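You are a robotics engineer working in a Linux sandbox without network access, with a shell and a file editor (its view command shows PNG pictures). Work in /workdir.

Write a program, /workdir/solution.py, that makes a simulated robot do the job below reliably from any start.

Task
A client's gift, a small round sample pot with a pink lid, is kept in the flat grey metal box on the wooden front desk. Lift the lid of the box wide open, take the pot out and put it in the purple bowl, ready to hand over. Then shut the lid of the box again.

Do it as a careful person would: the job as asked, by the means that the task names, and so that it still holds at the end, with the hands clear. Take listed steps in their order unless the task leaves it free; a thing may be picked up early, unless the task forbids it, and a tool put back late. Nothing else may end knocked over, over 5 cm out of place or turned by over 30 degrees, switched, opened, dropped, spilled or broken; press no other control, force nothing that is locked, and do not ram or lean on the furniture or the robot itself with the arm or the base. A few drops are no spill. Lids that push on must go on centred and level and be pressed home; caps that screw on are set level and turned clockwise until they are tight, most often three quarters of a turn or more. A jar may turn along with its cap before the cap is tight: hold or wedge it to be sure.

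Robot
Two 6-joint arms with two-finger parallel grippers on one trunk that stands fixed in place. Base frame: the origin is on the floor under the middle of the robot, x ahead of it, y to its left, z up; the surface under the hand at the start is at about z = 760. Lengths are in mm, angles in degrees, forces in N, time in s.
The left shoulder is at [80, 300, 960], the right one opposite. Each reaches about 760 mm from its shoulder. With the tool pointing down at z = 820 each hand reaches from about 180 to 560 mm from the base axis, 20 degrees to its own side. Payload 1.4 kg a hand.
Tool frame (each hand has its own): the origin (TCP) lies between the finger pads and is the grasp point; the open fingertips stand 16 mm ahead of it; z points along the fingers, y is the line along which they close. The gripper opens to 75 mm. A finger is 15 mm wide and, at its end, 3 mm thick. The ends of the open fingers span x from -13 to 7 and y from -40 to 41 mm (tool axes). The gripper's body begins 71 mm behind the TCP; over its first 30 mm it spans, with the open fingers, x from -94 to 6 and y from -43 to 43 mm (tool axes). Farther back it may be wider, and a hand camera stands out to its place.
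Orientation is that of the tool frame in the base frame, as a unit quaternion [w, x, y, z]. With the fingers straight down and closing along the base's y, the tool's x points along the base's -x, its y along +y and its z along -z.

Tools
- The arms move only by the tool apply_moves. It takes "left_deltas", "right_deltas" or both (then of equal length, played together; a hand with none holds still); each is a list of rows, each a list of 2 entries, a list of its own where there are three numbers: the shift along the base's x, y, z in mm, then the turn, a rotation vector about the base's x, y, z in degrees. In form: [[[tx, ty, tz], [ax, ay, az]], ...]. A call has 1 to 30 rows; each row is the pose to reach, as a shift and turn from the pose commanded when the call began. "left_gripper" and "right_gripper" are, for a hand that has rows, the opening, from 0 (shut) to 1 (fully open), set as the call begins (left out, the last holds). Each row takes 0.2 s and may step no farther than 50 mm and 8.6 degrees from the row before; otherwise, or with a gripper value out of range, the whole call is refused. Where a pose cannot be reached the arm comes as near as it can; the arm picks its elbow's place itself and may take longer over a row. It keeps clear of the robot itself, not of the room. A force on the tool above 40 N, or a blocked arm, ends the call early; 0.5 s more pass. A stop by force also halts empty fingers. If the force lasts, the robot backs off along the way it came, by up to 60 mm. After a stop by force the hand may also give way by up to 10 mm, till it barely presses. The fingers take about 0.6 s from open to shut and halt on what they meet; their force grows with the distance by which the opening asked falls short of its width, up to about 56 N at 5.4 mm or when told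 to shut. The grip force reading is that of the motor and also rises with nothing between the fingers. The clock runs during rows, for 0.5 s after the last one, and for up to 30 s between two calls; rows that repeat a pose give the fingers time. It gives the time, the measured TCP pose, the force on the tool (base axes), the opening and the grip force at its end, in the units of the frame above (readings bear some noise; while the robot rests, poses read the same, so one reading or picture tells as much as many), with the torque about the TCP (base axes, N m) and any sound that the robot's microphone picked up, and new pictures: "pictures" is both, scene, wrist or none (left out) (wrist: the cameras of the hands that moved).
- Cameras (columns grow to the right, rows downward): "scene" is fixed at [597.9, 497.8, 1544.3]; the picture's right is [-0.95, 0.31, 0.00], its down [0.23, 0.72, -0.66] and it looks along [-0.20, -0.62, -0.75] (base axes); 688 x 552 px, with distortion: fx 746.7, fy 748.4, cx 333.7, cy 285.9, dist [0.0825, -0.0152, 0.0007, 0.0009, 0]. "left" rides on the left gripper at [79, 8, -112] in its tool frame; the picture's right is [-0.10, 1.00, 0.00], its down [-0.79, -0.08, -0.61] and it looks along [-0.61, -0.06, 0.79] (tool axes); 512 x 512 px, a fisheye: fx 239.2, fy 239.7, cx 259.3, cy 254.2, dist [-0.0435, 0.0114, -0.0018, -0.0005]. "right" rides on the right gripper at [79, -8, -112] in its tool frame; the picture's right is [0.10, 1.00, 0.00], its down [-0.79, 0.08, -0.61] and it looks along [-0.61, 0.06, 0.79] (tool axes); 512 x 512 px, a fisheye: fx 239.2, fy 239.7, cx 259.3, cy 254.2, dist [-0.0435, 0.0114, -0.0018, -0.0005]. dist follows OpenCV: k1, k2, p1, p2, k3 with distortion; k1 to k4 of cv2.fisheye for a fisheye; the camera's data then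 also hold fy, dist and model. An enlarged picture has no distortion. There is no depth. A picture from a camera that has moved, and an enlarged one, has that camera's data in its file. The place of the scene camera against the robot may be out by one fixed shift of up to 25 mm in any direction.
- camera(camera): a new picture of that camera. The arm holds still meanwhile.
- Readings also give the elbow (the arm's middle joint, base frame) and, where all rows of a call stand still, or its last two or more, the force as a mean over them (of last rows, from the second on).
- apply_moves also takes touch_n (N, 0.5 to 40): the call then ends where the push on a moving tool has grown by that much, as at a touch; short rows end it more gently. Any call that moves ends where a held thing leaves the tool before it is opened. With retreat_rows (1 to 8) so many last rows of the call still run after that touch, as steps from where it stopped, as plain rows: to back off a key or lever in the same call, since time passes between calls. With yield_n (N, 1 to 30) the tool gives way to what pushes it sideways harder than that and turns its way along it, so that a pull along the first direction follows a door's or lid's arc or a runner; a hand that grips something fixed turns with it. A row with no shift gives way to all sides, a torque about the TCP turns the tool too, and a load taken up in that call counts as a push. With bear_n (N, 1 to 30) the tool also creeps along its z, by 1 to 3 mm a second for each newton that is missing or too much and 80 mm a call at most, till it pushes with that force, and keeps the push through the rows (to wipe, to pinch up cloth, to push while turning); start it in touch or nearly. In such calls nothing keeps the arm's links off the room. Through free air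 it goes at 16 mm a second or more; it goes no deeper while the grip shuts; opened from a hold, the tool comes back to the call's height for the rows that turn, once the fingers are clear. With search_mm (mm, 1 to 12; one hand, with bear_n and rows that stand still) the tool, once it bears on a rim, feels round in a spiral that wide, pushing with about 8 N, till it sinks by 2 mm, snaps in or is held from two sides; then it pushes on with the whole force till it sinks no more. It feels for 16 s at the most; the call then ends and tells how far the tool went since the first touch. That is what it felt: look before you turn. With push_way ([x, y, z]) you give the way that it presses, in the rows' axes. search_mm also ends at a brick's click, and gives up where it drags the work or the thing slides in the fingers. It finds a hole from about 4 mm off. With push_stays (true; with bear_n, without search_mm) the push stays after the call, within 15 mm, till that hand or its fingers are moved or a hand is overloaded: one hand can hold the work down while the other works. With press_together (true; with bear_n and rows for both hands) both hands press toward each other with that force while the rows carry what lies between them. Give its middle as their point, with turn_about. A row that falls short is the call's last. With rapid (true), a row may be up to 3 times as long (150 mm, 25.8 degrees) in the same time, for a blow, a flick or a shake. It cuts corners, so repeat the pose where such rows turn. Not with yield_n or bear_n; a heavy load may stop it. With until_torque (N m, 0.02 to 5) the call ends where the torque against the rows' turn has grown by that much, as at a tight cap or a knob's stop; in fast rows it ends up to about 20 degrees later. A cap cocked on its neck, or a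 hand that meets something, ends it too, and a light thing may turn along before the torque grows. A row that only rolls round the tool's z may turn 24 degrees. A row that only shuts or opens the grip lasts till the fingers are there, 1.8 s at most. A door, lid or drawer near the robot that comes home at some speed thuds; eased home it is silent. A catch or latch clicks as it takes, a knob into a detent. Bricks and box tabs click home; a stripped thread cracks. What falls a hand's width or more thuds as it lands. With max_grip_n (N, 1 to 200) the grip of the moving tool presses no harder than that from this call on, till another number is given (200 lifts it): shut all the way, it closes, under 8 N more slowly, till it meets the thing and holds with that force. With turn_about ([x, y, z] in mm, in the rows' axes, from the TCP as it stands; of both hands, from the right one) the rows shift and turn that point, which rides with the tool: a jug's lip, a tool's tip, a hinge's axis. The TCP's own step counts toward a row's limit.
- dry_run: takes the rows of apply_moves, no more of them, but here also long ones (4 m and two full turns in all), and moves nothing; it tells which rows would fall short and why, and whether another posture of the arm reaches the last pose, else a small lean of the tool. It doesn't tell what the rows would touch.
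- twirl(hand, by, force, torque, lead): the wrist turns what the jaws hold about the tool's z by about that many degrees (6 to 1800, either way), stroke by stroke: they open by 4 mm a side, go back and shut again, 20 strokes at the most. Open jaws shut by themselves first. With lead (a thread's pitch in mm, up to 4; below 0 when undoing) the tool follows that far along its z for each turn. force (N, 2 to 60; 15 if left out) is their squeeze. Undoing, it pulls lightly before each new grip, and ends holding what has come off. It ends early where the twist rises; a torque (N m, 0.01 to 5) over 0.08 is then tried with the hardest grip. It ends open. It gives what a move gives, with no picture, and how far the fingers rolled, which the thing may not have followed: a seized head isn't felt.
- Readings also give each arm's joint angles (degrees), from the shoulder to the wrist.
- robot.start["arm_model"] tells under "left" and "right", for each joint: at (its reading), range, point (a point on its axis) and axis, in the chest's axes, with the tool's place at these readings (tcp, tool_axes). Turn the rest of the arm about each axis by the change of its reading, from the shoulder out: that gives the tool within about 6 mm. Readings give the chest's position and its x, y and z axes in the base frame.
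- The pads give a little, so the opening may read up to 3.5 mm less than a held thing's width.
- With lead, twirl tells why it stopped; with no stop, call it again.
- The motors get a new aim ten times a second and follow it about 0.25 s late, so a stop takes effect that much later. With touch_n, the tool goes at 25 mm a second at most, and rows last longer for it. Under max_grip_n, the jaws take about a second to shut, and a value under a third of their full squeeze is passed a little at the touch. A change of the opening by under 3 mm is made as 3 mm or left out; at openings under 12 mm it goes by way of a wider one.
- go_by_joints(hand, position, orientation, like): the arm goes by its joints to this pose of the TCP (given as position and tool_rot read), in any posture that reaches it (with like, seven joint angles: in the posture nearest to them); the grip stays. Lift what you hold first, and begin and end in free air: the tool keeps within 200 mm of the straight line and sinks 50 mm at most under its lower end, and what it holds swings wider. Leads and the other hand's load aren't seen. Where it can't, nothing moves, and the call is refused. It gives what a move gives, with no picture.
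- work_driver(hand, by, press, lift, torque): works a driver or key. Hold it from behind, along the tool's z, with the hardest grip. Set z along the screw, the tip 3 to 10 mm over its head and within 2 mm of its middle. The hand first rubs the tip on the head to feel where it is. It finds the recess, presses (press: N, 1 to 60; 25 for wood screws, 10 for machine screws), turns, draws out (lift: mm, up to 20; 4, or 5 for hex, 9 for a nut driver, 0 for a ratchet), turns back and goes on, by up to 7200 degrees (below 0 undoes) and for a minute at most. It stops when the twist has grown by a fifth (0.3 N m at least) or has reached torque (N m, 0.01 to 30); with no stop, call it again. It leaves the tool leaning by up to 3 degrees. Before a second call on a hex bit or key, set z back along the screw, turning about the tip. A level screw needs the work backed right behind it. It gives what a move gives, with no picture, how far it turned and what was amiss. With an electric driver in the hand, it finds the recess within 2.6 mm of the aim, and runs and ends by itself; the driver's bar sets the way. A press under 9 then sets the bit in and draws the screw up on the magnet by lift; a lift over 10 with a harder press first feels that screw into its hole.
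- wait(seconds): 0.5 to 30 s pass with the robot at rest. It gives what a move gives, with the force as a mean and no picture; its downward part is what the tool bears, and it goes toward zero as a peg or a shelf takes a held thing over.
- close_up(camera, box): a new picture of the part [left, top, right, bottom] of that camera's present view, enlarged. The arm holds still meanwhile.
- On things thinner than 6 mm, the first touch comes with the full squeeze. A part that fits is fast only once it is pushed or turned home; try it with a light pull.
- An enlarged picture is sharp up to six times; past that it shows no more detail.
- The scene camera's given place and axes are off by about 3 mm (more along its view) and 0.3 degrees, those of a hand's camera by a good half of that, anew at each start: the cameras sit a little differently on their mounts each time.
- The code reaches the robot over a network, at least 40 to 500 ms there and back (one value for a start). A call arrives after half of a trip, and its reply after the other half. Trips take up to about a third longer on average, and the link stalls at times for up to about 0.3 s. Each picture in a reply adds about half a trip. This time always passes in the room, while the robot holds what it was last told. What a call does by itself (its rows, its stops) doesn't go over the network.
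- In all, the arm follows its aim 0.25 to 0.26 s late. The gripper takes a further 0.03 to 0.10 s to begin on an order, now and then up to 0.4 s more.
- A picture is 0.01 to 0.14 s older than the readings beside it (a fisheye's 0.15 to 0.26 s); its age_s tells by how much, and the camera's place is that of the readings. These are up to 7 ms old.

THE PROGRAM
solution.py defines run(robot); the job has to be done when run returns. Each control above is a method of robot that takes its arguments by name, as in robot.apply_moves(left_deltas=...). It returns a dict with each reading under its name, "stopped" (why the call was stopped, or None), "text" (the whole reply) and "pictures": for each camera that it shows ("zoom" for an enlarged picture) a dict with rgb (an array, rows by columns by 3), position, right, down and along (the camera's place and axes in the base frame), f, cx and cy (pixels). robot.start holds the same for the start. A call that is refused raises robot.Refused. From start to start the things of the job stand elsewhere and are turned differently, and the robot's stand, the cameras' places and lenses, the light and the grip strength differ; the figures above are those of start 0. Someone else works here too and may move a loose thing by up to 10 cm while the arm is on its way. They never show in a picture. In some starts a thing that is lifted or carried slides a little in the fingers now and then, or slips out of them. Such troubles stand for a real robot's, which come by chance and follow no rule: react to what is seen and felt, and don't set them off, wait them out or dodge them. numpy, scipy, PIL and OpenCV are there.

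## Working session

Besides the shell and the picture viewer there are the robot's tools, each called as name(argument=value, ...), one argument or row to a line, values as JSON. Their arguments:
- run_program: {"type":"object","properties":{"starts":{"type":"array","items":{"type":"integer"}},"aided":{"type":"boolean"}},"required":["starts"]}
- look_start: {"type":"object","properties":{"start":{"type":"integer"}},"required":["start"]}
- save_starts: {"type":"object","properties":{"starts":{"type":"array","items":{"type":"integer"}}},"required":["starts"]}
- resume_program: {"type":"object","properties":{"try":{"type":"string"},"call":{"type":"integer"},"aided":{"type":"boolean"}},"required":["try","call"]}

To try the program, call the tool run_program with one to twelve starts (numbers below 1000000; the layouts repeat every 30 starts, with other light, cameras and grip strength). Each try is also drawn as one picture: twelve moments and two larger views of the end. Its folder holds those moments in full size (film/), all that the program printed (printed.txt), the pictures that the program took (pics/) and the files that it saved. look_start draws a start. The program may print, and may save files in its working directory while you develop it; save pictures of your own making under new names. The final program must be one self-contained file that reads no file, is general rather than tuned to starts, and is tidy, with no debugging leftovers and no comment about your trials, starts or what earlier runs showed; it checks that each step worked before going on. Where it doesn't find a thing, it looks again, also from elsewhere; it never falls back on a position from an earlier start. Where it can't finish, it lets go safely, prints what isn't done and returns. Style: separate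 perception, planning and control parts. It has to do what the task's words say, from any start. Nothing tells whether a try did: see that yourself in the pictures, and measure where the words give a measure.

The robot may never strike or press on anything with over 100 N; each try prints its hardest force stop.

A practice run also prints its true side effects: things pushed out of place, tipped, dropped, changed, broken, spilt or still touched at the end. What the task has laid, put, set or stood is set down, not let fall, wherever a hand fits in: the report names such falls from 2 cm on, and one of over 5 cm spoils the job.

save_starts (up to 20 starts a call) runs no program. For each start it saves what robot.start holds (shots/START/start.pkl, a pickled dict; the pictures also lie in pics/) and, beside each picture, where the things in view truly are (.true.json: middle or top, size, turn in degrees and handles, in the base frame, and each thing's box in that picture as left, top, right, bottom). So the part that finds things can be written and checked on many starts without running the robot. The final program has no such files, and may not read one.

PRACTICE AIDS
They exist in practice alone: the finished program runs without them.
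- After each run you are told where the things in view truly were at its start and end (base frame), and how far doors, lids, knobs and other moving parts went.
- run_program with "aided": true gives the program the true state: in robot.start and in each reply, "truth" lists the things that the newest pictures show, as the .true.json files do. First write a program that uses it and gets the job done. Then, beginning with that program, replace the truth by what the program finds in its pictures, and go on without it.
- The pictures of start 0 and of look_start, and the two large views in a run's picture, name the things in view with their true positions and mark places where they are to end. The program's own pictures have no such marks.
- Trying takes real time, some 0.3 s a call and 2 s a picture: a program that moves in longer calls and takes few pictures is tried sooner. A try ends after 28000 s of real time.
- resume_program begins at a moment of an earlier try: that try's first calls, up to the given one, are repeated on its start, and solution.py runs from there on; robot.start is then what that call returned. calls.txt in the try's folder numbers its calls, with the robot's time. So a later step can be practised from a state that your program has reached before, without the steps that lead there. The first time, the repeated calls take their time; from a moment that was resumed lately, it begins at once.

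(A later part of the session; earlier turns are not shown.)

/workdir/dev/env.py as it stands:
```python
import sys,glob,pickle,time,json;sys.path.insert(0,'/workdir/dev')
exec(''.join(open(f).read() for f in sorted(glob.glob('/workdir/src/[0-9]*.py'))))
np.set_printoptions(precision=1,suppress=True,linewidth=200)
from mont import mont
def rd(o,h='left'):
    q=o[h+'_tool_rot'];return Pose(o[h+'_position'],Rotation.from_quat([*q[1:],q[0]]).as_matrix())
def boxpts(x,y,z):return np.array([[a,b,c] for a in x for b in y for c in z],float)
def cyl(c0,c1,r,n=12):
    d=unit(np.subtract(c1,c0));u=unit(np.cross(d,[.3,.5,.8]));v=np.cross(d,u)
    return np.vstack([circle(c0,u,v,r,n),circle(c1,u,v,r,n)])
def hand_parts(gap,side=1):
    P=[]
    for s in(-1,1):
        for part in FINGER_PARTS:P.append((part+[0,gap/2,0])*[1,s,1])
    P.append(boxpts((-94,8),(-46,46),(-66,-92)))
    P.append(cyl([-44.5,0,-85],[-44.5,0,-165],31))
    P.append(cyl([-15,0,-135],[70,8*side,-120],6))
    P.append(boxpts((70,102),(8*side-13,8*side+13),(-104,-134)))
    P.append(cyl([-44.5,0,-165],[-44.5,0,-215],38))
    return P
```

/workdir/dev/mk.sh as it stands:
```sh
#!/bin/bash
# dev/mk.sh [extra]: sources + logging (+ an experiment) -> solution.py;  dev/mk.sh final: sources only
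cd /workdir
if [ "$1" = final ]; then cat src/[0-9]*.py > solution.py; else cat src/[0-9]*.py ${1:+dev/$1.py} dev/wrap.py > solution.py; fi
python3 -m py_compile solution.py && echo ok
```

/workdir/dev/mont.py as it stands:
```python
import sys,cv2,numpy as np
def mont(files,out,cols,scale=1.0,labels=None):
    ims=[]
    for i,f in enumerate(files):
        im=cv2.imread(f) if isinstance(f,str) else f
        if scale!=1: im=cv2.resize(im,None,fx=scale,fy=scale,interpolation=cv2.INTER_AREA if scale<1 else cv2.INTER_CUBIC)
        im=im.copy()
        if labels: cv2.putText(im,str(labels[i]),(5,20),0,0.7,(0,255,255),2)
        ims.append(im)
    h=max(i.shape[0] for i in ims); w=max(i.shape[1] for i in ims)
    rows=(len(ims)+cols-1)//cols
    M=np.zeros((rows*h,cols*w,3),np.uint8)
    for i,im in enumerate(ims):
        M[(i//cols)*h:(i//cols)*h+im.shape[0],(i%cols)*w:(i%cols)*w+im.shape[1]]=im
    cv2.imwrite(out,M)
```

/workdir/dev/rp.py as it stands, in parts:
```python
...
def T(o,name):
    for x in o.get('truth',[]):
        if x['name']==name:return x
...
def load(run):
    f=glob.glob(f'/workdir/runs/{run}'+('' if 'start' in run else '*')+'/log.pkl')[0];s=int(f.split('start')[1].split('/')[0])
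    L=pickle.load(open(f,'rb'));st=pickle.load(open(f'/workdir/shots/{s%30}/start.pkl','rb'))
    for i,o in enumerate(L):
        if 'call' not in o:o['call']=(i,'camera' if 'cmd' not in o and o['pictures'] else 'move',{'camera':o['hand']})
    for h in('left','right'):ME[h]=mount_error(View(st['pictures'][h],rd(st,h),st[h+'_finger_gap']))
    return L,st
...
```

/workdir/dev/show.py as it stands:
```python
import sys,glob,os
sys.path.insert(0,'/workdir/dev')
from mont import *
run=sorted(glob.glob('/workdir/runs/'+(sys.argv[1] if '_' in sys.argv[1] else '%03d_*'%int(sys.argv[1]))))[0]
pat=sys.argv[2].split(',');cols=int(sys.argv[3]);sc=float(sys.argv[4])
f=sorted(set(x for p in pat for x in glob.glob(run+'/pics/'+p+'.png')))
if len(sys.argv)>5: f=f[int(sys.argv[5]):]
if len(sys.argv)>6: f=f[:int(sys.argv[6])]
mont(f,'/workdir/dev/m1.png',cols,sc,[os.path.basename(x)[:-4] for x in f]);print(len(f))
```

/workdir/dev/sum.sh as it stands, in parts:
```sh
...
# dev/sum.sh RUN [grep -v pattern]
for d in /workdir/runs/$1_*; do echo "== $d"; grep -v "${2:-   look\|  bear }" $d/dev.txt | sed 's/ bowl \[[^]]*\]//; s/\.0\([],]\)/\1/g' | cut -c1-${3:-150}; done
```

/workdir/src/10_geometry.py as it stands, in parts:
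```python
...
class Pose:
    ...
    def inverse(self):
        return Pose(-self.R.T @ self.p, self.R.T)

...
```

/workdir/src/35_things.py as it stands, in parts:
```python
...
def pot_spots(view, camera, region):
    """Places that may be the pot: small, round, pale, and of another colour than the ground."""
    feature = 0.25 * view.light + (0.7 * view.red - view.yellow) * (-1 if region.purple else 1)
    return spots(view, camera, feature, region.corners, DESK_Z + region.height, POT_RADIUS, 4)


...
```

```bash
cd /workdir && for s in 12 14 15 18; do echo == $s; grep -h "DROP\|fit_pot\|FAILED\|pot_on_desk\|pot_is_in\|pot_in_box\| pick \|set_down\|fit_bowl None" runs/031_start$s/dev.txt | sed 's/lid [^p]*piv [^]]*\] off [^]]*\]//; s/\.0\([],]\)/\1/g; s/  */ /g' | cut -c1-130 | head -${N:-18}; done; python3 dev/show.py 031_start14 '*zoom' 4 0.6 2 4
```

```text
== 12
 91 fit_pot [1.8 1.1 1.7] [-3.9 -0. 9.2] share 0.91 cpu 0.3
 92 pot_in_box t=137 pot [511, 146, 804] tilt 15 bowl [462, -107, 788] gaps 74.7 0.0
 114 pick t=173 pot [515, 149, 830] tilt 15 bowl [462, -107, 788] gaps 74.7 29.8
DROP desk t=185 pot [396, -65, 769] tilt 0 bowl [462, -107, 788] gaps 74.7 0.0
 120 place FAILED Trouble('the pot slipped out of the fingers') t=186 pot [396, -65, 769] tilt 0 bowl [462, -107, 788] gaps 74.7 0
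 130 fit_pot None share 0.00 cpu 1.2
 134 fit_pot None share 0.08 cpu 1.1
 134 pot_is_in_bowl t=206 pot [396, -65, 769] tilt 0 bowl [462, -107, 788] gaps 74.7 74.5
 142 fit_pot None share 0.57 cpu 1.1
 143 fit_pot None share 0.49 cpu 1.1
 144 fit_pot None share 0.43 cpu 1.0
 145 fit_pot None share 0.37 cpu 1.1
 149 fit_pot None share 0.48 cpu 1.1
 150 fit_pot None share 0.55 cpu 1.1
 151 fit_pot None share 0.53 cpu 1.1
 152 fit_pot None share 0.46 cpu 1.1
 156 fit_pot None share 0.50 cpu 1.1
 157 fit_pot None share 0.56 cpu 1.0
== 14
 97 fit_pot [1.1 1.4 1.9] [-1.4 2.1 9.7] share 0.98 cpu 0.3
 98 pot_in_box t=128 pot [508, 146, 803] tilt 15 bowl [477, -77, 788] gaps 75.0 0.0
 120 pick t=162 pot [510, 152, 827] tilt 15 bowl [477, -77, 788] gaps 75.0 30.0
DROP box t=169 pot [496, 196, 779] tilt 88 bowl [477, -77, 788] gaps 75.0 0.0
 123 place FAILED Trouble('the pot slipped out of the fingers') t=170 pot [496, 196, 779] tilt 88 bowl [477, -77, 788] gaps 75.0 0
 133 fit_pot None share 0.00 cpu 1.1
 137 fit_pot None share 0.18 cpu 1.1
 137 pot_is_in_bowl t=189 pot [496, 196, 779] tilt 88 bowl [477, -77, 788] gaps 75.0 75.0
 145 fit_pot None share 0.38 cpu 1.1
 146 fit_pot None share 0.57 cpu 1.1
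 147 fit_pot None share 0.55 cpu 1.1
 148 fit_pot [0.7 1.2 1.9] [ 3.3 -9.2 -1.9] share 0.77 cpu 1.1
 149 pot_in_box t=209 pot [496, 196, 779] tilt 88 bowl [477, -77, 788] gaps 75.0 75.0
 154 pick FAILED Trouble("the hand can't get at the pot") t=214 pot [496, 196, 779] tilt 88 bowl [477, -77, 788] gaps 75.0 48.6
 164 fit_pot None share 0.00 cpu 1.1
 168 fit_pot None share 0.23 cpu 1.1
 168 pot_is_in_bowl t=233 pot [496, 196, 779] tilt 88 bowl [477, -77, 788] gaps 75.0 75.0
 176 fit_pot None share 0.45 cpu 1.1
== 15
 91 fit_pot [0.9 1.2 1.6] [-1.3 2.1 9.7] share 0.97 cpu 0.3
 92 pot_in_box t=116 pot [460, 147, 804] tilt 15 bowl [434, -158, 788] gaps 74.9 0.0
 114 pick t=145 pot [464, 153, 832] tilt 14 bowl [434, -158, 788] gaps 74.9 29.2
DROP desk2 t=154 pot [426, -88, 769] tilt 0 bowl [434, -158, 788] gaps 74.9 0.8
 119 place FAILED Trouble('the pot slipped out of the fingers') t=155 pot [426, -88, 769] tilt 0 bowl [434, -158, 788] gaps 74.9 0
 129 fit_pot None share 0.00 cpu 1.1
 133 fit_pot None share 0.15 cpu 1.1
 133 pot_is_in_bowl t=171 pot [426, -88, 769] tilt 0 bowl [434, -158, 788] gaps 74.9 74.9
 141 fit_pot None share 0.63 cpu 1.2
 142 fit_pot None share 0.45 cpu 1.1
 143 fit_pot None share 0.48 cpu 1.1
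 144 fit_pot None share 0.42 cpu 1.1
 148 fit_pot None share 0.53 cpu 1.1
 149 fit_pot None share 0.45 cpu 1.1
 150 fit_pot None share 0.38 cpu 1.1
 151 fit_pot None share 0.42 cpu 1.1
 155 fit_pot None share 0.51 cpu 1.1
 156 fit_pot None share 0.40 cpu 1.1
== 18
 94 fit_pot [0.3 0.9 2.6] [-3.7 -0.1 9.3] share 0.94 cpu 0.3
 95 pot_in_box t=150 pot [511, 147, 803] tilt 15 bowl [532, -207, 788] gaps 75.0 0.0
 117 pick t=192 pot [513, 150, 826] tilt 15 bowl [532, -207, 788] gaps 75.0 29.7
DROP bowl t=203 pot [529, -206, 773] tilt 0 bowl [532, -207, 788] gaps 75.0 0.0
 122 place FAILED Trouble('the pot slipped out of the fingers') t=204 pot [529, -206, 773] tilt 0 bowl [532, -207, 788] gaps 75.0 
 132 fit_pot [ 2.9 -0.4 -2.2] [ 0.1 0. 10. ] share 0.98 cpu 0.3
 132 pot_is_in_bowl t=218 pot [529, -206, 773] tilt 0 bowl [532, -207, 788] gaps 75.0 75.0
4
```

View /workdir/dev/m1.png

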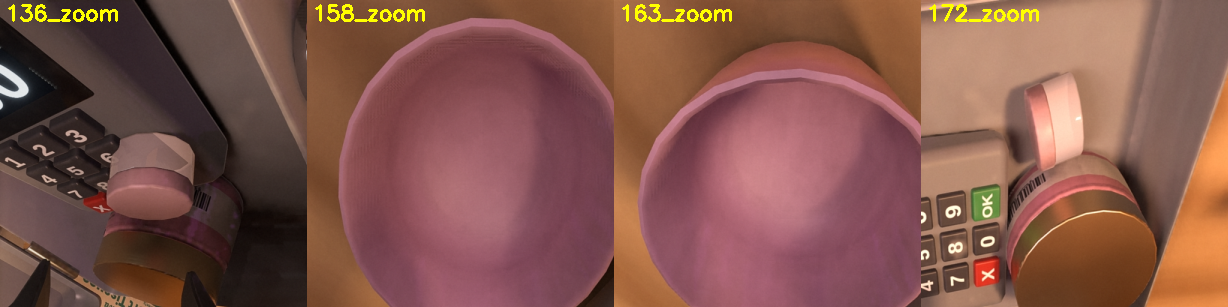

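```bash
cd /workdir && sed -i 's/DESK_Z + region.height, POT_RADIUS, 4)/DESK_Z + region.height, POT_RADIUS, 6)/' src/35_things.py && dev/mk.sh && rm -rf old/src_031 && cp -r src old/src_031
```

```text
ok
```

run_program(
  starts=[30,31,32,33,36,37,40,47],
  aided=true,
)

```text
start 30: the program ran to its end; ended at 289 s after 191 calls; force stops 0; side effects: none; picture: runs/032_start30/film.png
truly, at the start (base frame, mm): cash box lid middle [578.0, 121.0, 836.0], turned to -0.0 degrees (shut 0.0, open 105.0); mask bowl middle [464.0, -100.0, 788.0], turned -77.0 degrees; gift card middle [470.0, -310.0, 760.0], turned -100.0 degrees; body tape measure middle [466.0, 350.0, 768.0], turned -180.0 degrees; tube of hand cream middle [570.0, 350.0, 825.0], turned -100.0 degrees; cash box middle [580.0, 121.0, 786.0], turned -90.0 degrees; receipt printer feed button middle [699.0, -325.0, 891.0], slid to -0.0 (shut 0.0, open 2.0); dust cloth middle [512.0, 548.0, 763.0], its own corners [[422.0, 660.0, 763.0], [399.0, 464.0, 764.0], [596.0, 440.0, 764.0], [619.0, 636.0, 764.0]], 100% lying open; card reader middle [584.0, 88.0, 804.0], turned 180.0 degrees; front desk right top drawer middle [540.0, -450.0, 621.0], slid to 0.0 (shut 0.0, open 343.0); front desk left top drawer middle [540.0, 490.0, 621.0], slid to 0.0 (shut 0.0, open 343.0); receipt printer middle [770.0, -280.0, 824.0], turned -90.0 degrees; aroma diffuser power switch middle [675.0, -546.0, 786.0], turned to -7.0 degrees (shut -7.0, open 7.0); receipt printer paper lid middle [795.0, -280.0, 879.0], turned to -0.0 degrees (shut 0.0, open 95.0); aroma diffuser lid middle [753.0, -520.0, 879.0], turned to -0.0 degrees (shut 0.0, open 100.0); aroma diffuser middle [746.0,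 -520.0, 815.0], turned -90.0 degrees
truly, at the end (base frame, mm): cash box lid middle [577.0, 123.0, 836.0], turned to -0.0 degrees (shut 0.0, open 105.0); sample pot of cream middle [459.0, -103.0, 773.0], turned 163.0 degrees; mask bowl middle [464.0, -100.0, 788.0], turned -77.0 degrees; body tape measure middle [466.0, 350.0, 768.0], turned -180.0 degrees; gift card middle [470.0, -310.0, 760.0], turned -100.0 degrees; tube of hand cream middle [570.0, 350.0, 825.0], turned -100.0 degrees; receipt printer feed button middle [699.0, -325.0, 891.0], slid to -0.0 (shut 0.0, open 2.0); dust cloth middle [512.0, 548.0, 763.0], its own corners [[422.0, 660.0, 763.0], [399.0, 464.0, 764.0], [596.0, 440.0, 764.0], [619.0, 636.0, 764.0]], 100% lying open; cash box middle [579.0, 123.0, 786.0], turned -91.0 degrees; receipt printer middle [770.0, -280.0, 824.0], turned -90.0 degrees; front desk right top drawer middle [540.0, -450.0, 621.0], slid to 0.0 (shut 0.0, open 343.0); receipt printer paper lid middle [795.0, -280.0, 879.0], turned to -0.0 degrees (shut 0.0, open 95.0); aroma diffuser power switch middle [675.0, -546.0, 786.0], turned to -7.0 degrees (shut -7.0, open 7.0); front desk left top drawer middle [540.0, 490.0, 621.0], slid to 0.0 (shut 0.0, open 343.0)
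truly, parts that move: cash box lid turns from 0 (shut) to 105 (open) degrees: -0 at the start, -0 to 105 on the way, -0 at the end; receipt printer feed button slides from 0 (shut) to 2 (open) mm: -0 at the start, -0 to -0 on the way, -0 at the end; front desk right top drawer slides from 0 (shut) to 343 (open) mm: 0 at the start, 0 to 0 on the way, 0 at the end; front desk left top drawer slides from 0 (shut) to 343 (open) mm: 0 at the start, 0 to 0 on the way, 0 at the end; aroma diffuser power switch turns from -7 (shut) to 7 (open) degrees: -7 at the start, -7 to -7 on the way, -7 at the end; receipt printer paper lid turns from 0 (shut) to 95 (open) degrees: -0 at the start, -0 to -0 on the way, -0 at the end; aroma diffuser lid turns from 0 (shut) to 100 (open) degrees: -0 at the start, -0 to -0 on the way, -0 at the end; card reader five key slides from 0 (shut) to 2 (open) mm: -0 at the start, -0 to -0 on the way, -0 at the end

start 31: the program ran to its end; ended at 235 s after 176 calls; force stops 0; side effects: none; picture: runs/032_start31/film.png
truly, at the start (base frame, mm): cash box lid middle [528.0, 121.0, 836.0], turned to -0.0 degrees (shut 0.0, open 105.0); mask bowl middle [447.0, -90.0, 788.0], turned 142.0 degrees; gift card middle [420.0, -310.0, 760.0], turned -100.0 degrees; body tape measure middle [416.0, 350.0, 768.0], turned -180.0 degrees; tube of hand cream middle [520.0, 350.0, 825.0], turned -100.0 degrees; cash box middle [530.0, 121.0, 786.0], turned -90.0 degrees; receipt printer feed button middle [649.0, -325.0, 891.0], slid to -0.0 (shut 0.0, open 2.0); card reader middle [534.0, 88.0, 804.0], turned 180.0 degrees; dust cloth middle [462.0, 548.0, 763.0], its own corners [[372.0, 660.0, 763.0], [349.0, 464.0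, 764.0], [546.0, 440.0, 764.0], [569.0, 636.0, 764.0]], 100% lying open; front desk right top drawer middle [490.0, -450.0, 621.0], slid to 0.0 (shut 0.0, open 343.0); receipt printer middle [720.0, -280.0, 824.0], turned -90.0 degrees; aroma diffuser power switch middle [625.0, -546.0, 786.0], turned to -7.0 degrees (shut -7.0, open 7.0); receipt printer paper lid middle [745.0, -280.0, 879.0], turned to -0.0 degrees (shut 0.0, open 95.0); aroma diffuser lid middle [703.0, -520.0, 879.0], turned to -0.0 degrees (shut 0.0, open 100.0); aroma diffuser middle [696.0, -520.0, 815.0], turned -90.0 degrees; tissue box middle [770.0, 320.0, 796.0], turned -88.0 degrees
truly, at the end (base frame, mm): cash box lid middle [528.0, 123.0, 836.0], turned to -0.0 degrees (shut 0.0, open 105.0); sample pot of cream middle [443.0, -92.0, 773.0], turned 167.0 degrees; mask bowl middle [447.0, -90.0, 788.0], turned 142.0 degrees; body tape measure middle [416.0, 350.0, 768.0], turned -180.0 degrees; tube of hand cream middle [520.0, 350.0, 825.0], turned -100.0 degrees; gift card middle [420.0, -310.0, 760.0], turned -100.0 degrees; dust cloth middle [462.0, 548.0, 763.0], its own corners [[372.0, 660.0, 763.0], [349.0, 464.0, 764.0], [546.0, 440.0, 764.0], [569.0, 636.0, 764.0]], 100% lying open; cash box middle [530.0, 123.0, 786.0], turned -90.0 degrees; receipt printer paper lid middle [745.0, -280.0, 879.0], turned to -0.0 degrees (shut 0.0, open 95.0); receipt printer middle [720.0, -280.0, 824.0], turned -90.0 degrees; aroma diffuser power switch middle [625.0, -546.0, 786.0], turned to -7.0 degrees (shut -7.0, open 7.0); jar of night cream middle [746.0, 348.0, 1185.0], turned -75.0 degrees; aroma diffuser lid middle [703.0, -520.0, 879.0], turned to -0.0 degrees (shut 0.0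, open 100.0); tube of foot balm middle [733.0, -339.0, 1225.0], turned -85.0 degrees; jar of sugar scrub middle [748.0, 267.0, 1185.0], turned -74.0 degrees; tube of sun cream middle [732.0, -206.0, 1225.0], turned -92.0 degrees
truly, parts that move: cash box lid turns from 0 (shut) to 105 (open) degrees: -0 at the start, -0 to 105 on the way, -0 at the end; receipt printer feed button slides from 0 (shut) to 2 (open) mm: -0 at the start, -0 to -0 on the way, -0 at the end; front desk right top drawer slides from 0 (shut) to 343 (open) mm: 0 at the start, 0 to 0 on the way, 0 at the end; aroma diffuser power switch turns from -7 (shut) to 7 (open) degrees: -7 at the start, -7 to -7 on the way, -7 at the end; receipt printer paper lid turns from 0 (shut) to 95 (open) degrees: -0 at the start, -0 to -0 on the way, -0 at the end; aroma diffuser lid turns from 0 (shut) to 100 (open) degrees: -0 at the start, -0 to -0 on the way, -0 at the end; front desk left top drawer slides from 0 (shut) to 343 (open) mm: 0 at the start, 0 to 0 on the way, 0 at the end; card reader enter key slides from 0 (shut) to 2 (open) mm: -0 at the start, -0 to -0 on the way, -0 at the end

start 32: the program ran to its end; ended at 254 s after 190 calls; force stops 0; side effects: none; picture: runs/032_start32/film.png
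truly, at the start (base frame, mm): cash box lid middle [478.0, 121.0, 836.0], turned to -0.0 degrees (shut 0.0, open 105.0); mask bowl middle [406.0, -194.0, 788.0], turned 27.0 degrees; tube of hand cream middle [470.0, 350.0, 825.0], turned -100.0 degrees; gift card middle [370.0, -310.0, 760.0], turned -100.0 degrees; body tape measure middle [366.0, 350.0, 768.0], turned -180.0 degrees; receipt printer feed button middle [599.0, -325.0, 891.0], slid to -0.0 (shut 0.0, open 2.0); cash box middle [480.0, 121.0, 786.0], turned -90.0 degrees; card reader middle [484.0, 88.0, 804.0], turned 180.0 degrees; dust cloth middle [412.0, 548.0, 763.0], its own corners [[322.0, 660.0, 763.0], [299.0, 464.0, 764.0], [496.0, 440.0, 764.0], [519.0, 636.0, 764.0]], 100% lying open; receipt printer middle [670.0, -280.0, 824.0], turned -90.0 degrees; receipt printer paper lid middle [695.0, -280.0, 879.0], turned to -0.0 degrees (shut 0.0, open 95.0); front desk right top drawer middle [440.0, -450.0, 621.0], slid to 0.0 (shut 0.0, open 343.0); aroma diffuser power switch middle [575.0, -546.0, 786.0], turned to -7.0 degrees (shut -7.0, open 7.0); front desk left top drawer middle [440.0, 490.0, 621.0], slid to 0.0 (shut 0.0, open 343.0); aroma diffuser lid middle [653.0, -520.0, 879.0], turned to -0.0 degrees (shut 0.0, open 100.0); aroma diffuser middle [646.0, -520.0, 815.0], turned -90.0 degrees
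truly, at the end (base frame, mm): cash box lid middle [478.0, 124.0, 836.0], turned to -0.0 degrees (shut 0.0, open 105.0); sample pot of cream middle [407.0, -195.0, 773.0], turned 154.0 degrees; mask bowl middle [406.0, -194.0, 788.0], turned 27.0 degrees; tube of hand cream middle [470.0, 350.0, 825.0], turned -100.0 degrees; body tape measure middle [366.0, 350.0, 768.0], turned -180.0 degrees; gift card middle [370.0, -310.0, 760.0], turned -100.0 degrees; dust cloth middle [412.0, 548.0, 763.0], its own corners [[322.0, 660.0, 763.0], [299.0, 464.0, 764.0], [496.0, 440.0, 764.0], [519.0, 636.0, 764.0]], 100% lying open; cash box middle [480.0, 124.0, 786.0], turned -91.0 degrees; receipt printer paper lid middle [695.0, -280.0, 879.0], turned to -0.0 degrees (shut 0.0, open 95.0); receipt printer middle [670.0, -280.0, 824.0], turned -90.0 degrees; tube of foot balm middle [683.0, -339.0, 1225.0], turned -85.0 degrees; jar of night cream middle [696.0, 348.0, 1185.0], turned -75.0 degrees; aroma diffuser lid middle [653.0, -520.0, 879.0], turned to -0.0 degrees (shut 0.0, open 100.0); jar of sugar scrub middle [698.0, 267.0, 1185.0], turned -74.0 degrees; tube of sun cream middle [682.0, -206.0, 1225.0], turned -92.0 degrees; aroma diffuser power switch middle [575.0, -546.0, 786.0], turned to -7.0 degrees (shut -7.0, open 7.0)
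truly, parts that move: cash box lid turns from 0 (shut) to 105 (open) degrees: -0 at the start, -0 to 105 on the way, -0 at the end; receipt printer feed button slides from 0 (shut) to 2 (open) mm: -0 at the start, -0 to -0 on the way, -0 at the end; receipt printer paper lid turns from 0 (shut) to 95 (open) degrees: -0 at the start, -0 to -0 on the way, -0 at the end; front desk right top drawer slides from 0 (shut) to 343 (open) mm: 0 at the start, 0 to 0 on the way, 0 at the end; aroma diffuser power switch turns from -7 (shut) to 7 (open) degrees: -7 at the start, -7 to -7 on the way, -7 at the end; front desk left top drawer slides from 0 (shut) to 343 (open) mm: 0 at the start, 0 to 0 on the way, 0 at the end; aroma diffuser lid turns from 0 (shut) to 100 (open) degrees: -0 at the start, -0 to -0 on the way, -0 at the end; card reader enter key slides from 0 (shut) to 2 (open) mm: -0 at the start, -0 to -0 on the way, -0 at the end

start 33: the program ran to its end; ended at 278 s after 195 calls; force stops 0; side effects: none; picture: runs/032_start33/film.png
truly, at the start (base frame, mm): cash box lid middle [528.0, 121.0, 836.0], turned to -0.0 degrees (shut 0.0, open 105.0); mask bowl middle [471.0, -179.0, 788.0], turned -21.0 degrees; gift card middle [420.0, -310.0, 760.0], turned -100.0 degrees; body tape measure middle [416.0, 350.0, 768.0], turned -180.0 degrees; tube of hand cream middle [520.0, 350.0, 825.0], turned -100.0 degrees; cash box middle [530.0, 121.0, 786.0], turned -90.0 degrees; receipt printer feed button middle [649.0, -325.0, 891.0], slid to -0.0 (shut 0.0, open 2.0); card reader middle [534.0, 88.0, 804.0], turned 180.0 degrees; dust cloth middle [462.0, 548.0, 763.0], its own corners [[372.0, 660.0, 763.0], [349.0, 464.0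, 764.0], [546.0, 440.0, 764.0], [569.0, 636.0, 764.0]], 100% lying open; front desk right top drawer middle [490.0, -450.0, 621.0], slid to 0.0 (shut 0.0, open 343.0); receipt printer middle [720.0, -280.0, 824.0], turned -90.0 degrees; front desk left top drawer middle [490.0, 490.0, 621.0], slid to 0.0 (shut 0.0, open 343.0); aroma diffuser power switch middle [625.0, -546.0, 786.0], turned to -7.0 degrees (shut -7.0, open 7.0); receipt printer paper lid middle [745.0, -280.0, 879.0], turned to -0.0 degrees (shut 0.0, open 95.0); aroma diffuser lid middle [703.0, -520.0, 879.0], turned to -0.0 degrees (shut 0.0, open 100.0); aroma diffuser middle [696.0, -520.0, 815.0], turned -90.0 degrees
truly, at the end (base frame, mm): cash box lid middle [529.0, 123.0, 836.0], turned to -0.0 degrees (shut 0.0, open 105.0); sample pot of cream middle [468.0, -182.0, 773.0], turned 151.0 degrees; mask bowl middle [471.0, -179.0, 788.0], turned -21.0 degrees; body tape measure middle [416.0, 350.0, 768.0], turned -180.0 degrees; tube of hand cream middle [520.0, 350.0, 825.0], turned -100.0 degrees; gift card middle [420.0, -310.0, 760.0], turned -100.0 degrees; receipt printer feed button middle [649.0, -325.0, 891.0], slid to -0.0 (shut 0.0, open 2.0); dust cloth middle [462.0, 548.0, 763.0], its own corners [[372.0, 660.0, 763.0], [349.0, 464.0, 764.0], [546.0, 440.0, 764.0], [569.0, 636.0, 764.0]], 100% lying open; cash box middle [531.0, 123.0, 786.0], turned -90.0 degrees; receipt printer middle [720.0, -280.0, 824.0], turned -90.0 degrees; receipt printer paper lid middle [745.0, -280.0, 879.0], turned to -0.0 degrees (shut 0.0, open 95.0); aroma diffuser power switch middle [625.0, -546.0, 786.0], turned to -7.0 degrees (shut -7.0, open 7.0); aroma diffuser lid middle [703.0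, -520.0, 879.0], turned to -0.0 degrees (shut 0.0, open 100.0); front desk right top drawer middle [490.0, -450.0, 621.0], slid to 0.0 (shut 0.0, open 343.0); jar of night cream middle [746.0, 348.0, 1185.0], turned -75.0 degrees; tube of foot balm middle [733.0, -339.0, 1225.0], turned -85.0 degrees
truly, parts that move: cash box lid turns from 0 (shut) to 105 (open) degrees: -0 at the start, -0 to 105 on the way, -0 at the end; receipt printer feed button slides from 0 (shut) to 2 (open) mm: -0 at the start, -0 to -0 on the way, -0 at the end; front desk right top drawer slides from 0 (shut) to 343 (open) mm: 0 at the start, 0 to 0 on the way, 0 at the end; front desk left top drawer slides from 0 (shut) to 343 (open) mm: 0 at the start, 0 to 0 on the way, 0 at the end; aroma diffuser power switch turns from -7 (shut) to 7 (open) degrees: -7 at the start, -7 to -7 on the way, -7 at the end; receipt printer paper lid turns from 0 (shut) to 95 (open) degrees: -0 at the start, -0 to -0 on the way, -0 at the end; aroma diffuser lid turns from 0 (shut) to 100 (open) degrees: -0 at the start, -0 to -0 on the way, -0 at the end; card reader five key slides from 0 (shut) to 2 (open) mm: -0 at the start, -0 to -0 on the way, -0 at the end

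start 36: the program ran to its end; ended at 267 s after 185 calls; force stops 0; side effects: none; picture: runs/032_start36/film.png
truly, at the start (base frame, mm): cash box lid middle [528.0, 121.0, 836.0], turned to -0.0 degrees (shut 0.0, open 105.0); mask bowl middle [451.0, -134.0, 788.0], turned -169.0 degrees; gift card middle [420.0, -310.0, 760.0], turned -100.0 degrees; body tape measure middle [416.0, 350.0, 768.0], turned -180.0 degrees; tube of hand cream middle [520.0, 350.0, 825.0], turned -100.0 degrees; receipt printer feed button middle [649.0, -325.0, 891.0], slid to -0.0 (shut 0.0, open 2.0); cash box middle [530.0, 121.0, 786.0], turned -90.0 degrees; dust cloth middle [462.0, 548.0, 763.0], its own corners [[372.0, 660.0, 763.0], [349.0, 464.0, 764.0], [546.0, 440.0, 764.0], [569.0, 636.0, 764.0]], 100% lying open; card reader middle [534.0, 88.0, 804.0], turned 180.0 degrees; receipt printer middle [720.0, -280.0, 824.0], turned -90.0 degrees; front desk left top drawer middle [490.0, 490.0, 621.0], slid to 0.0 (shut 0.0, open 343.0); aroma diffuser power switch middle [625.0, -546.0, 786.0], turned to -7.0 degrees (shut -7.0, open 7.0); receipt printer paper lid middle [745.0, -280.0, 879.0], turned to -0.0 degrees (shut 0.0, open 95.0); aroma diffuser lid middle [703.0, -520.0, 879.0], turned to -0.0 degrees (shut 0.0, open 100.0); aroma diffuser middle [696.0, -520.0, 815.0], turned -90.0 degrees; tissue box middle [770.0, 320.0, 796.0], turned -88.0 degrees
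truly, at the end (base frame, mm): cash box lid middle [527.0, 125.0, 836.0], turned to -0.0 degrees (shut 0.0, open 105.0); sample pot of cream middle [448.0, -136.0, 773.0], turned 170.0 degrees; mask bowl middle [451.0, -134.0, 788.0], turned -169.0 degrees; body tape measure middle [416.0, 350.0, 768.0], turned -180.0 degrees; tube of hand cream middle [520.0, 350.0, 825.0], turned -100.0 degrees; gift card middle [420.0, -310.0, 760.0], turned -100.0 degrees; receipt printer feed button middle [649.0, -325.0, 891.0], slid to -0.0 (shut 0.0, open 2.0); dust cloth middle [462.0, 548.0, 763.0], its own corners [[372.0, 660.0, 763.0], [349.0, 464.0, 764.0], [546.0, 440.0, 764.0], [569.0, 636.0, 764.0]], 100% lying open; cash box middle [529.0, 125.0, 786.0], turned -91.0 degrees; receipt printer paper lid middle [745.0, -280.0, 879.0], turned to -0.0 degrees (shut 0.0, open 95.0); receipt printer middle [720.0, -280.0, 824.0], turned -90.0 degrees; aroma diffuser power switch middle [625.0, -546.0, 786.0], turned to -7.0 degrees (shut -7.0, open 7.0); aroma diffuser lid middle [703.0, -520.0, 879.0], turned to -0.0 degrees (shut 0.0, open 100.0); tube of foot balm middle [733.0, -339.0, 1225.0], turned -85.0 degrees; jar of night cream middle [746.0, 348.0, 1185.0], turned -75.0 degrees; tube of sun cream middle [732.0, -206.0, 1225.0], turned -92.0 degrees
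truly, parts that move: cash box lid turns from 0 (shut) to 105 (open) degrees: -0 at the start, -0 to 105 on the way, -0 at the end; receipt printer feed button slides from 0 (shut) to 2 (open) mm: -0 at the start, -0 to -0 on the way, -0 at the end; front desk left top drawer slides from 0 (shut) to 343 (open) mm: 0 at the start, 0 to 0 on the way, 0 at the end; aroma diffuser power switch turns from -7 (shut) to 7 (open) degrees: -7 at the start, -7 to -7 on the way, -7 at the end; receipt printer paper lid turns from 0 (shut) to 95 (open) degrees: -0 at the start, -0 to -0 on the way, -0 at the end; aroma diffuser lid turns from 0 (shut) to 100 (open) degrees: -0 at the start, -0 to -0 on the way, -0 at the end; front desk right top drawer slides from 0 (shut) to 343 (open) mm: 0 at the start, 0 to 0 on the way, 0 at the end; card reader enter key slides from 0 (shut) to 2 (open) mm: -0 at the start, -0 to -0 on the way, -0 at the end

start 37: the program ran to its end; ended at 318 s after 187 calls; force stops 0; side effects: none; picture: runs/032_start37/film.png
truly, at the start (base frame, mm): cash box lid middle [578.0, 121.0, 836.0], turned to -0.0 degrees (shut 0.0, open 105.0); mask bowl middle [495.0, -171.0, 788.0], turned 52.0 degrees; gift card middle [470.0, -310.0, 760.0], turned -100.0 degrees; body tape measure middle [466.0, 350.0, 768.0], turned -180.0 degrees; tube of hand cream middle [570.0, 350.0, 825.0], turned -100.0 degrees; cash box middle [580.0, 121.0, 786.0], turned -90.0 degrees; receipt printer feed button middle [699.0, -325.0, 891.0], slid to -0.0 (shut 0.0, open 2.0); dust cloth middle [512.0, 548.0, 763.0], its own corners [[422.0, 660.0, 763.0], [399.0, 464.0, 764.0], [596.0, 440.0, 764.0], [619.0, 636.0, 764.0]], 100%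 lying open; card reader middle [584.0, 88.0, 804.0], turned 180.0 degrees; front desk right top drawer middle [540.0, -450.0, 621.0], slid to 0.0 (shut 0.0, open 343.0); front desk left top drawer middle [540.0, 490.0, 621.0], slid to 0.0 (shut 0.0, open 343.0); receipt printer middle [770.0, -280.0, 824.0], turned -90.0 degrees; aroma diffuser power switch middle [675.0, -546.0, 786.0], turned to -7.0 degrees (shut -7.0, open 7.0); receipt printer paper lid middle [795.0, -280.0, 879.0], turned to -0.0 degrees (shut 0.0, open 95.0); aroma diffuser lid middle [753.0, -520.0, 879.0], turned to -0.0 degrees (shut 0.0, open 100.0); aroma diffuser middle [746.0, -520.0, 815.0], turned -90.0 degrees
truly, at the end (base frame, mm): cash box lid middle [579.0, 124.0, 836.0], turned to -0.0 degrees (shut 0.0, open 105.0); sample pot of cream middle [486.0, -176.0, 773.0], turned 156.0 degrees; mask bowl middle [495.0, -171.0, 788.0], turned 52.0 degrees; body tape measure middle [466.0, 350.0, 768.0], turned -180.0 degrees; gift card middle [470.0, -310.0, 760.0], turned -100.0 degrees; tube of hand cream middle [570.0, 350.0, 825.0], turned -100.0 degrees; receipt printer feed button middle [699.0, -325.0, 891.0], slid to -0.0 (shut 0.0, open 2.0); dust cloth middle [512.0, 548.0, 763.0], its own corners [[422.0, 660.0, 763.0], [399.0, 464.0, 764.0], [596.0, 440.0, 764.0], [619.0, 636.0, 764.0]], 100% lying open; cash box middle [581.0, 124.0, 786.0], turned -90.0 degrees; receipt printer middle [770.0, -280.0, 824.0], turned -90.0 degrees; receipt printer paper lid middle [795.0, -280.0, 879.0], turned to -0.0 degrees (shut 0.0, open 95.0); front desk right top drawer middle [540.0, -450.0, 621.0], slid to 0.0 (shut 0.0, open 343.0); aroma diffuser power switch middle [675.0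, -546.0, 786.0], turned to -7.0 degrees (shut -7.0, open 7.0); front desk left top drawer middle [540.0, 490.0, 621.0], slid to 0.0 (shut 0.0, open 343.0)
truly, parts that move: cash box lid turns from 0 (shut) to 105 (open) degrees: -0 at the start, -0 to 105 on the way, -0 at the end; receipt printer feed button slides from 0 (shut) to 2 (open) mm: -0 at the start, -0 to -0 on the way, -0 at the end; front desk right top drawer slides from 0 (shut) to 343 (open) mm: 0 at the start, 0 to 0 on the way, 0 at the end; front desk left top drawer slides from 0 (shut) to 343 (open) mm: 0 at the start, 0 to 0 on the way, 0 at the end; aroma diffuser power switch turns from -7 (shut) to 7 (open) degrees: -7 at the start, -7 to -7 on the way, -7 at the end; receipt printer paper lid turns from 0 (shut) to 95 (open) degrees: -0 at the start, -0 to -0 on the way, -0 at the end; aroma diffuser lid turns from 0 (shut) to 100 (open) degrees: -0 at the start, -0 to -0 on the way, -0 at the end; card reader enter key slides from 0 (shut) to 2 (open) mm: -0 at the start, -0 to -0 on the way, -0 at the end

start 40: the program ran to its end; ended at 305 s after 198 calls; force stops 0; side effects: none; picture: runs/032_start40/film.png
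truly, at the start (base frame, mm): cash box lid middle [578.0, 71.0, 836.0], turned to -0.0 degrees (shut 0.0, open 105.0); mask bowl middle [556.0, -183.0, 788.0], turned 68.0 degrees; body tape measure middle [466.0, 300.0, 768.0], turned -180.0 degrees; gift card middle [470.0, -360.0, 760.0], turned -100.0 degrees; tube of hand cream middle [570.0, 300.0, 825.0], turned -100.0 degrees; dust cloth middle [512.0, 498.0, 763.0], its own corners [[422.0, 610.0, 763.0], [399.0, 414.0, 764.0], [596.0, 390.0, 764.0], [619.0, 586.0, 764.0]], 100% lying open; receipt printer feed button middle [699.0, -375.0, 891.0], slid to -0.0 (shut 0.0, open 2.0); cash box middle [580.0, 71.0, 786.0], turned -90.0 degrees; front desk left top drawer middle [540.0, 440.0, 621.0], slid to 0.0 (shut 0.0, open 343.0); card reader middle [584.0, 38.0, 804.0], turned 180.0 degrees; front desk right top drawer middle [540.0, -500.0, 621.0], slid to 0.0 (shut 0.0, open 343.0); receipt printer middle [770.0, -330.0, 824.0], turned -90.0 degrees; receipt printer paper lid middle [795.0, -330.0, 879.0], turned to -0.0 degrees (shut 0.0, open 95.0); aroma diffuser power switch middle [675.0, -596.0, 786.0], turned to -7.0 degrees (shut -7.0, open 7.0); tissue box middle [820.0, 270.0, 796.0], turned -88.0 degrees; aroma diffuser lid middle [753.0, -570.0, 879.0], turned to -0.0 degrees (shut 0.0, open 100.0)
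truly, at the end (base frame, mm): cash box lid middle [578.0, 72.0, 836.0], turned to -0.0 degrees (shut 0.0, open 105.0); sample pot of cream middle [553.0, -184.0, 773.0], turned 153.0 degrees; mask bowl middle [556.0, -183.0, 788.0], turned 68.0 degrees; body tape measure middle [466.0, 300.0, 768.0], turned -180.0 degrees; gift card middle [470.0, -360.0, 760.0], turned -100.0 degrees; tube of hand cream middle [570.0, 300.0, 825.0], turned -100.0 degrees; dust cloth middle [512.0, 498.0, 763.0], its own corners [[422.0, 610.0, 763.0], [399.0, 414.0, 764.0], [596.0, 390.0, 764.0], [619.0, 586.0, 764.0]], 100% lying open; receipt printer feed button middle [699.0, -375.0, 891.0], slid to -0.0 (shut 0.0, open 2.0); cash box middle [580.0, 72.0, 786.0], turned -90.0 degrees; receipt printer middle [770.0, -330.0, 824.0], turned -90.0 degrees; receipt printer paper lid middle [795.0, -330.0, 879.0], turned to -0.0 degrees (shut 0.0, open 95.0); front desk left top drawer middle [540.0, 440.0, 621.0], slid to 0.0 (shut 0.0, open 343.0)
truly, parts that move: cash box lid turns from 0 (shut) to 105 (open) degrees: -0 at the start, -0 to 105 on the way, -0 at the end; receipt printer feed button slides from 0 (shut) to 2 (open) mm: -0 at the start, -0 to -0 on the way, -0 at the end; front desk left top drawer slides from 0 (shut) to 343 (open) mm: 0 at the start, 0 to 0 on the way, 0 at the end; front desk right top drawer slides from 0 (shut) to 343 (open) mm: 0 at the start, 0 to 0 on the way, 0 at the end; receipt printer paper lid turns from 0 (shut) to 95 (open) degrees: -0 at the start, -0 to -0 on the way, -0 at the end; aroma diffuser power switch turns from -7 (shut) to 7 (open) degrees: -7 at the start, -7 to -7 on the way, -7 at the end; aroma diffuser lid turns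 from 0 (shut) to 100 (open) degrees: -0 at the start, -0 to -0 on the way, -0 at the end; card reader enter key slides from 0 (shut) to 2 (open) mm: -0 at the start, -0 to -0 on the way, -0 at the end

start 47: the program ran to its end; ended at 293 s after 183 calls; force stops 0; side effects: none; picture: runs/032_start47/film.png
truly, at the start (base frame, mm): cash box lid middle [478.0, 71.0, 836.0], turned to -0.0 degrees (shut 0.0, open 105.0); mask bowl middle [473.0, -229.0, 788.0], turned -100.0 degrees; tube of hand cream middle [470.0, 300.0, 825.0], turned -100.0 degrees; body tape measure middle [366.0, 300.0, 768.0], turned -180.0 degrees; gift card middle [370.0, -360.0, 760.0], turned -100.0 degrees; receipt printer feed button middle [599.0, -375.0, 891.0], slid to -0.0 (shut 0.0, open 2.0); dust cloth middle [412.0, 498.0, 763.0], its own corners [[322.0, 610.0, 763.0], [299.0, 414.0, 764.0], [496.0, 390.0, 764.0], [519.0, 586.0, 764.0]], 100% lying open; cash box middle [480.0, 71.0, 786.0], turned -90.0 degrees; receipt printer middle [670.0, -330.0, 824.0], turned -90.0 degrees; receipt printer paper lid middle [695.0, -330.0, 879.0], turned to -0.0 degrees (shut 0.0, open 95.0); card reader middle [484.0, 38.0, 804.0], turned 180.0 degrees; tissue box middle [720.0, 270.0, 796.0], turned -88.0 degrees; aroma diffuser power switch middle [575.0, -596.0, 786.0], turned to -7.0 degrees (shut -7.0, open 7.0); aroma diffuser lid middle [653.0, -570.0, 879.0], turned to -0.0 degrees (shut 0.0, open 100.0); aroma diffuser middle [646.0, -570.0, 815.0], turned -90.0 degrees; jar of night cream middle [696.0, 298.0, 1185.0], turned -75.0 degrees
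truly, at the end (base frame, mm): cash box lid middle [478.0, 72.0, 836.0], turned to -0.0 degrees (shut 0.0, open 105.0); sample pot of cream middle [470.0, -229.0, 773.0], turned 147.0 degrees; mask bowl middle [473.0, -229.0, 788.0], turned -100.0 degrees; tube of hand cream middle [470.0, 300.0, 825.0], turned -100.0 degrees; body tape measure middle [366.0, 300.0, 768.0], turned -180.0 degrees; gift card middle [370.0, -360.0, 760.0], turned -100.0 degrees; dust cloth middle [412.0, 498.0, 763.0], its own corners [[322.0, 610.0, 763.0], [299.0, 414.0, 764.0], [496.0, 390.0, 764.0], [519.0, 586.0, 764.0]], 100% lying open; receipt printer paper lid middle [695.0, -330.0, 879.0], turned to -0.0 degrees (shut 0.0, open 95.0); receipt printer middle [670.0, -330.0, 824.0], turned -90.0 degrees; cash box middle [480.0, 72.0, 786.0], turned -90.0 degrees; jar of night cream middle [696.0, 298.0, 1185.0], turned -75.0 degrees; jar of night cream middle [697.0, 378.0, 1185.0], turned -83.0 degrees; tube of sun cream middle [682.0, -256.0, 1225.0], turned -92.0 degrees; tube of foot balm middle [683.0, -389.0, 1225.0], turned -85.0 degrees; lid of the jar of night cream middle [696.0, 298.0, 1208.0], turned -75.0 degrees; jar of sugar scrub middle [698.0, 217.0, 1185.0], turned -74.0 degrees
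truly, parts that move: cash box lid turns from 0 (shut) to 105 (open) degrees: -0 at the start, -0 to 105 on the way, -0 at the end; receipt printer feed button slides from 0 (shut) to 2 (open) mm: -0 at the start, -0 to -0 on the way, -0 at the end; receipt printer paper lid turns from 0 (shut) to 95 (open) degrees: -0 at the start, -0 to -0 on the way, -0 at the end; aroma diffuser power switch turns from -7 (shut) to 7 (open) degrees: -7 at the start, -7 to -7 on the way, -7 at the end; aroma diffuser lid turns from 0 (shut) to 100 (open) degrees: -0 at the start, -0 to -0 on the way, -0 at the end; front desk right top drawer slides from 0 (shut) to 343 (open) mm: 0 at the start, 0 to 0 on the way, 0 at the end; front desk left top drawer slides from 0 (shut) to 343 (open) mm: 0 at the start, 0 to 0 on the way, 0 at the end; card reader enter key slides from 0 (shut) to 2 (open) mm: -0 at the start, -0 to -0 on the way, -0 at the end
```

```bash
cd /workdir/dev && cat > slide.py <<'E'
from env import *
from rp import T
for f in sorted(x for r in sys.argv[1:] for x in glob.glob(f'/workdir/runs/{r}*/log.pkl')):
    L=pickle.load(open(f,'rb'));out=[];rel=None
    for i,o in enumerate(L):
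        t=T(o,'sample pot of cream')
        if t and o['tag'] in('pick','place','set_down') and 25<o['right_finger_gap']<34 and o['call'][1]=='apply_moves':
            out.append(np.r_[rd(o,'right').inverse()(t['centre']),o['right_finger_gap'],t['tilt'],t['centre'][2]])
    if out:
        out=np.array(out);print(f.split('/')[3],'first',out[0,:4],'range',np.ptp(out[:,:4],axis=0),'tilt',out[-1,4],'z',out[-1,5])
E
python3 slide.py 029 030 032; cd ..; grep -c "STOP" runs/032*/dev.txt | tr '\n' ' '; grep -h "STOP" runs/032*/dev.txt | grep -v "held thing" | head; grep -h "grip 0" runs/032*/dev.txt
```

```text
029_start10 first [15.7 -2.1 20.5 30. ] range [7.4 4.8 2.8 0. ] tilt 21.0 z 780.0
029_start11 first [17.6 -3.  22.6 29.8] range [9.9 5.3 3.7 0. ] tilt 24.0 z 779.0
029_start13 first [18.6 -4.4 20.4 29.8] range [10.2  3.1  5.2  0. ] tilt 26.0 z 781.0
029_start16 first [ 27.9 -13.5  30.2  29.4] range [11.   6.6  6.8  0. ] tilt 10.0 z 778.0
029_start19 first [16.8 -2.7 19.7 29.7] range [9.  2.9 2.3 0. ] tilt 25.0 z 780.0
029_start8 first [18.7 -4.3 26.6 29.4] range [12.7  4.   6.7  0. ] tilt 21.0 z 779.0
030_start11 first [18.5 -4.9 22.1 29.8] range [9.4 3.5 4.  0. ] tilt 24.0 z 780.0
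030_start7 first [10.4  1.4 17.4 29.7] range [6.2 2.2 3.3 0. ] tilt 28.0 z 779.0
032_start30 first [ 3.6  0.7 14.5 29.6] range [1.6 1.7 2.5 0. ] tilt 25.0 z 780.0
032_start31 first [ 8.8 -1.8 19.7 29.8] range [4.9 1.3 4.9 0. ] tilt 22.0 z 780.0
032_start32 first [ 4.7  2.6 17.3 29.6] range [3.4 2.9 5.1 0. ] tilt 12.0 z 778.0
032_start33 first [ 5.6  1.2 19.  29.7] range [2.2 2.7 5.1 0. ] tilt 18.0 z 780.0
032_start36 first [19.7 -3.1 21.9 29.9] range [9.5 1.5 4.1 0. ] tilt 18.0 z 780.0
032_start37 first [ 6.3  1.6 17.1 29.5] range [6.1 3.3 3.  0. ] tilt 31.0 z 780.0
032_start40 first [15.2 -2.9 22.4 29.8] range [8.  2.3 1.5 0. ] tilt 17.0 z 779.0
032_start47 first [ 14.8 -10.8  24.2  29.7] range [9.4 9.  6.  0. ] tilt 2.0 z 777.0
runs/032_start30/dev.txt:1 runs/032_start31/dev.txt:0 runs/032_start32/dev.txt:0 runs/032_start33/dev.txt:1 runs/032_start36/dev.txt:0 runs/032_start37/dev.txt:0 runs/032_start40/dev.txt:1 runs/032_start47/dev.txt:1  121   grip 0 elbow 45 axes z [ 6.4  3.9 -6.6] tip-pot [1.  0.8 5.5]
 110   grip 0 elbow 47 axes z [ 5.5  3.5 -7.6] tip-pot [-1.5  1.4  8.9]
 122   grip 0 elbow 45 axes z [ 5.   2.7 -8.3] tip-pot [-0.7  2.6  8.1]
 128   grip 0 elbow 43 axes z [ 6.   3.1 -7.4] tip-pot [ 0.1 -0.8  9. ]
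 118   grip 0 elbow 48 axes z [ 4.8  3.9 -7.9] tip-pot [-1.   4.1  9.6]
 119   grip 0 elbow 46 axes z [ 6.   4.5 -6.6] tip-pot [-1.1  0.2  7.5]
 130   grip 0 elbow 46 axes z [ 5.4  3.  -7.9] tip-pot [-1.3  3.8  7.4]
 118   grip 0 elbow 49 axes z [ 3.9  1.4 -9.1] tip-pot [-3.7  1.5  6.5]
```

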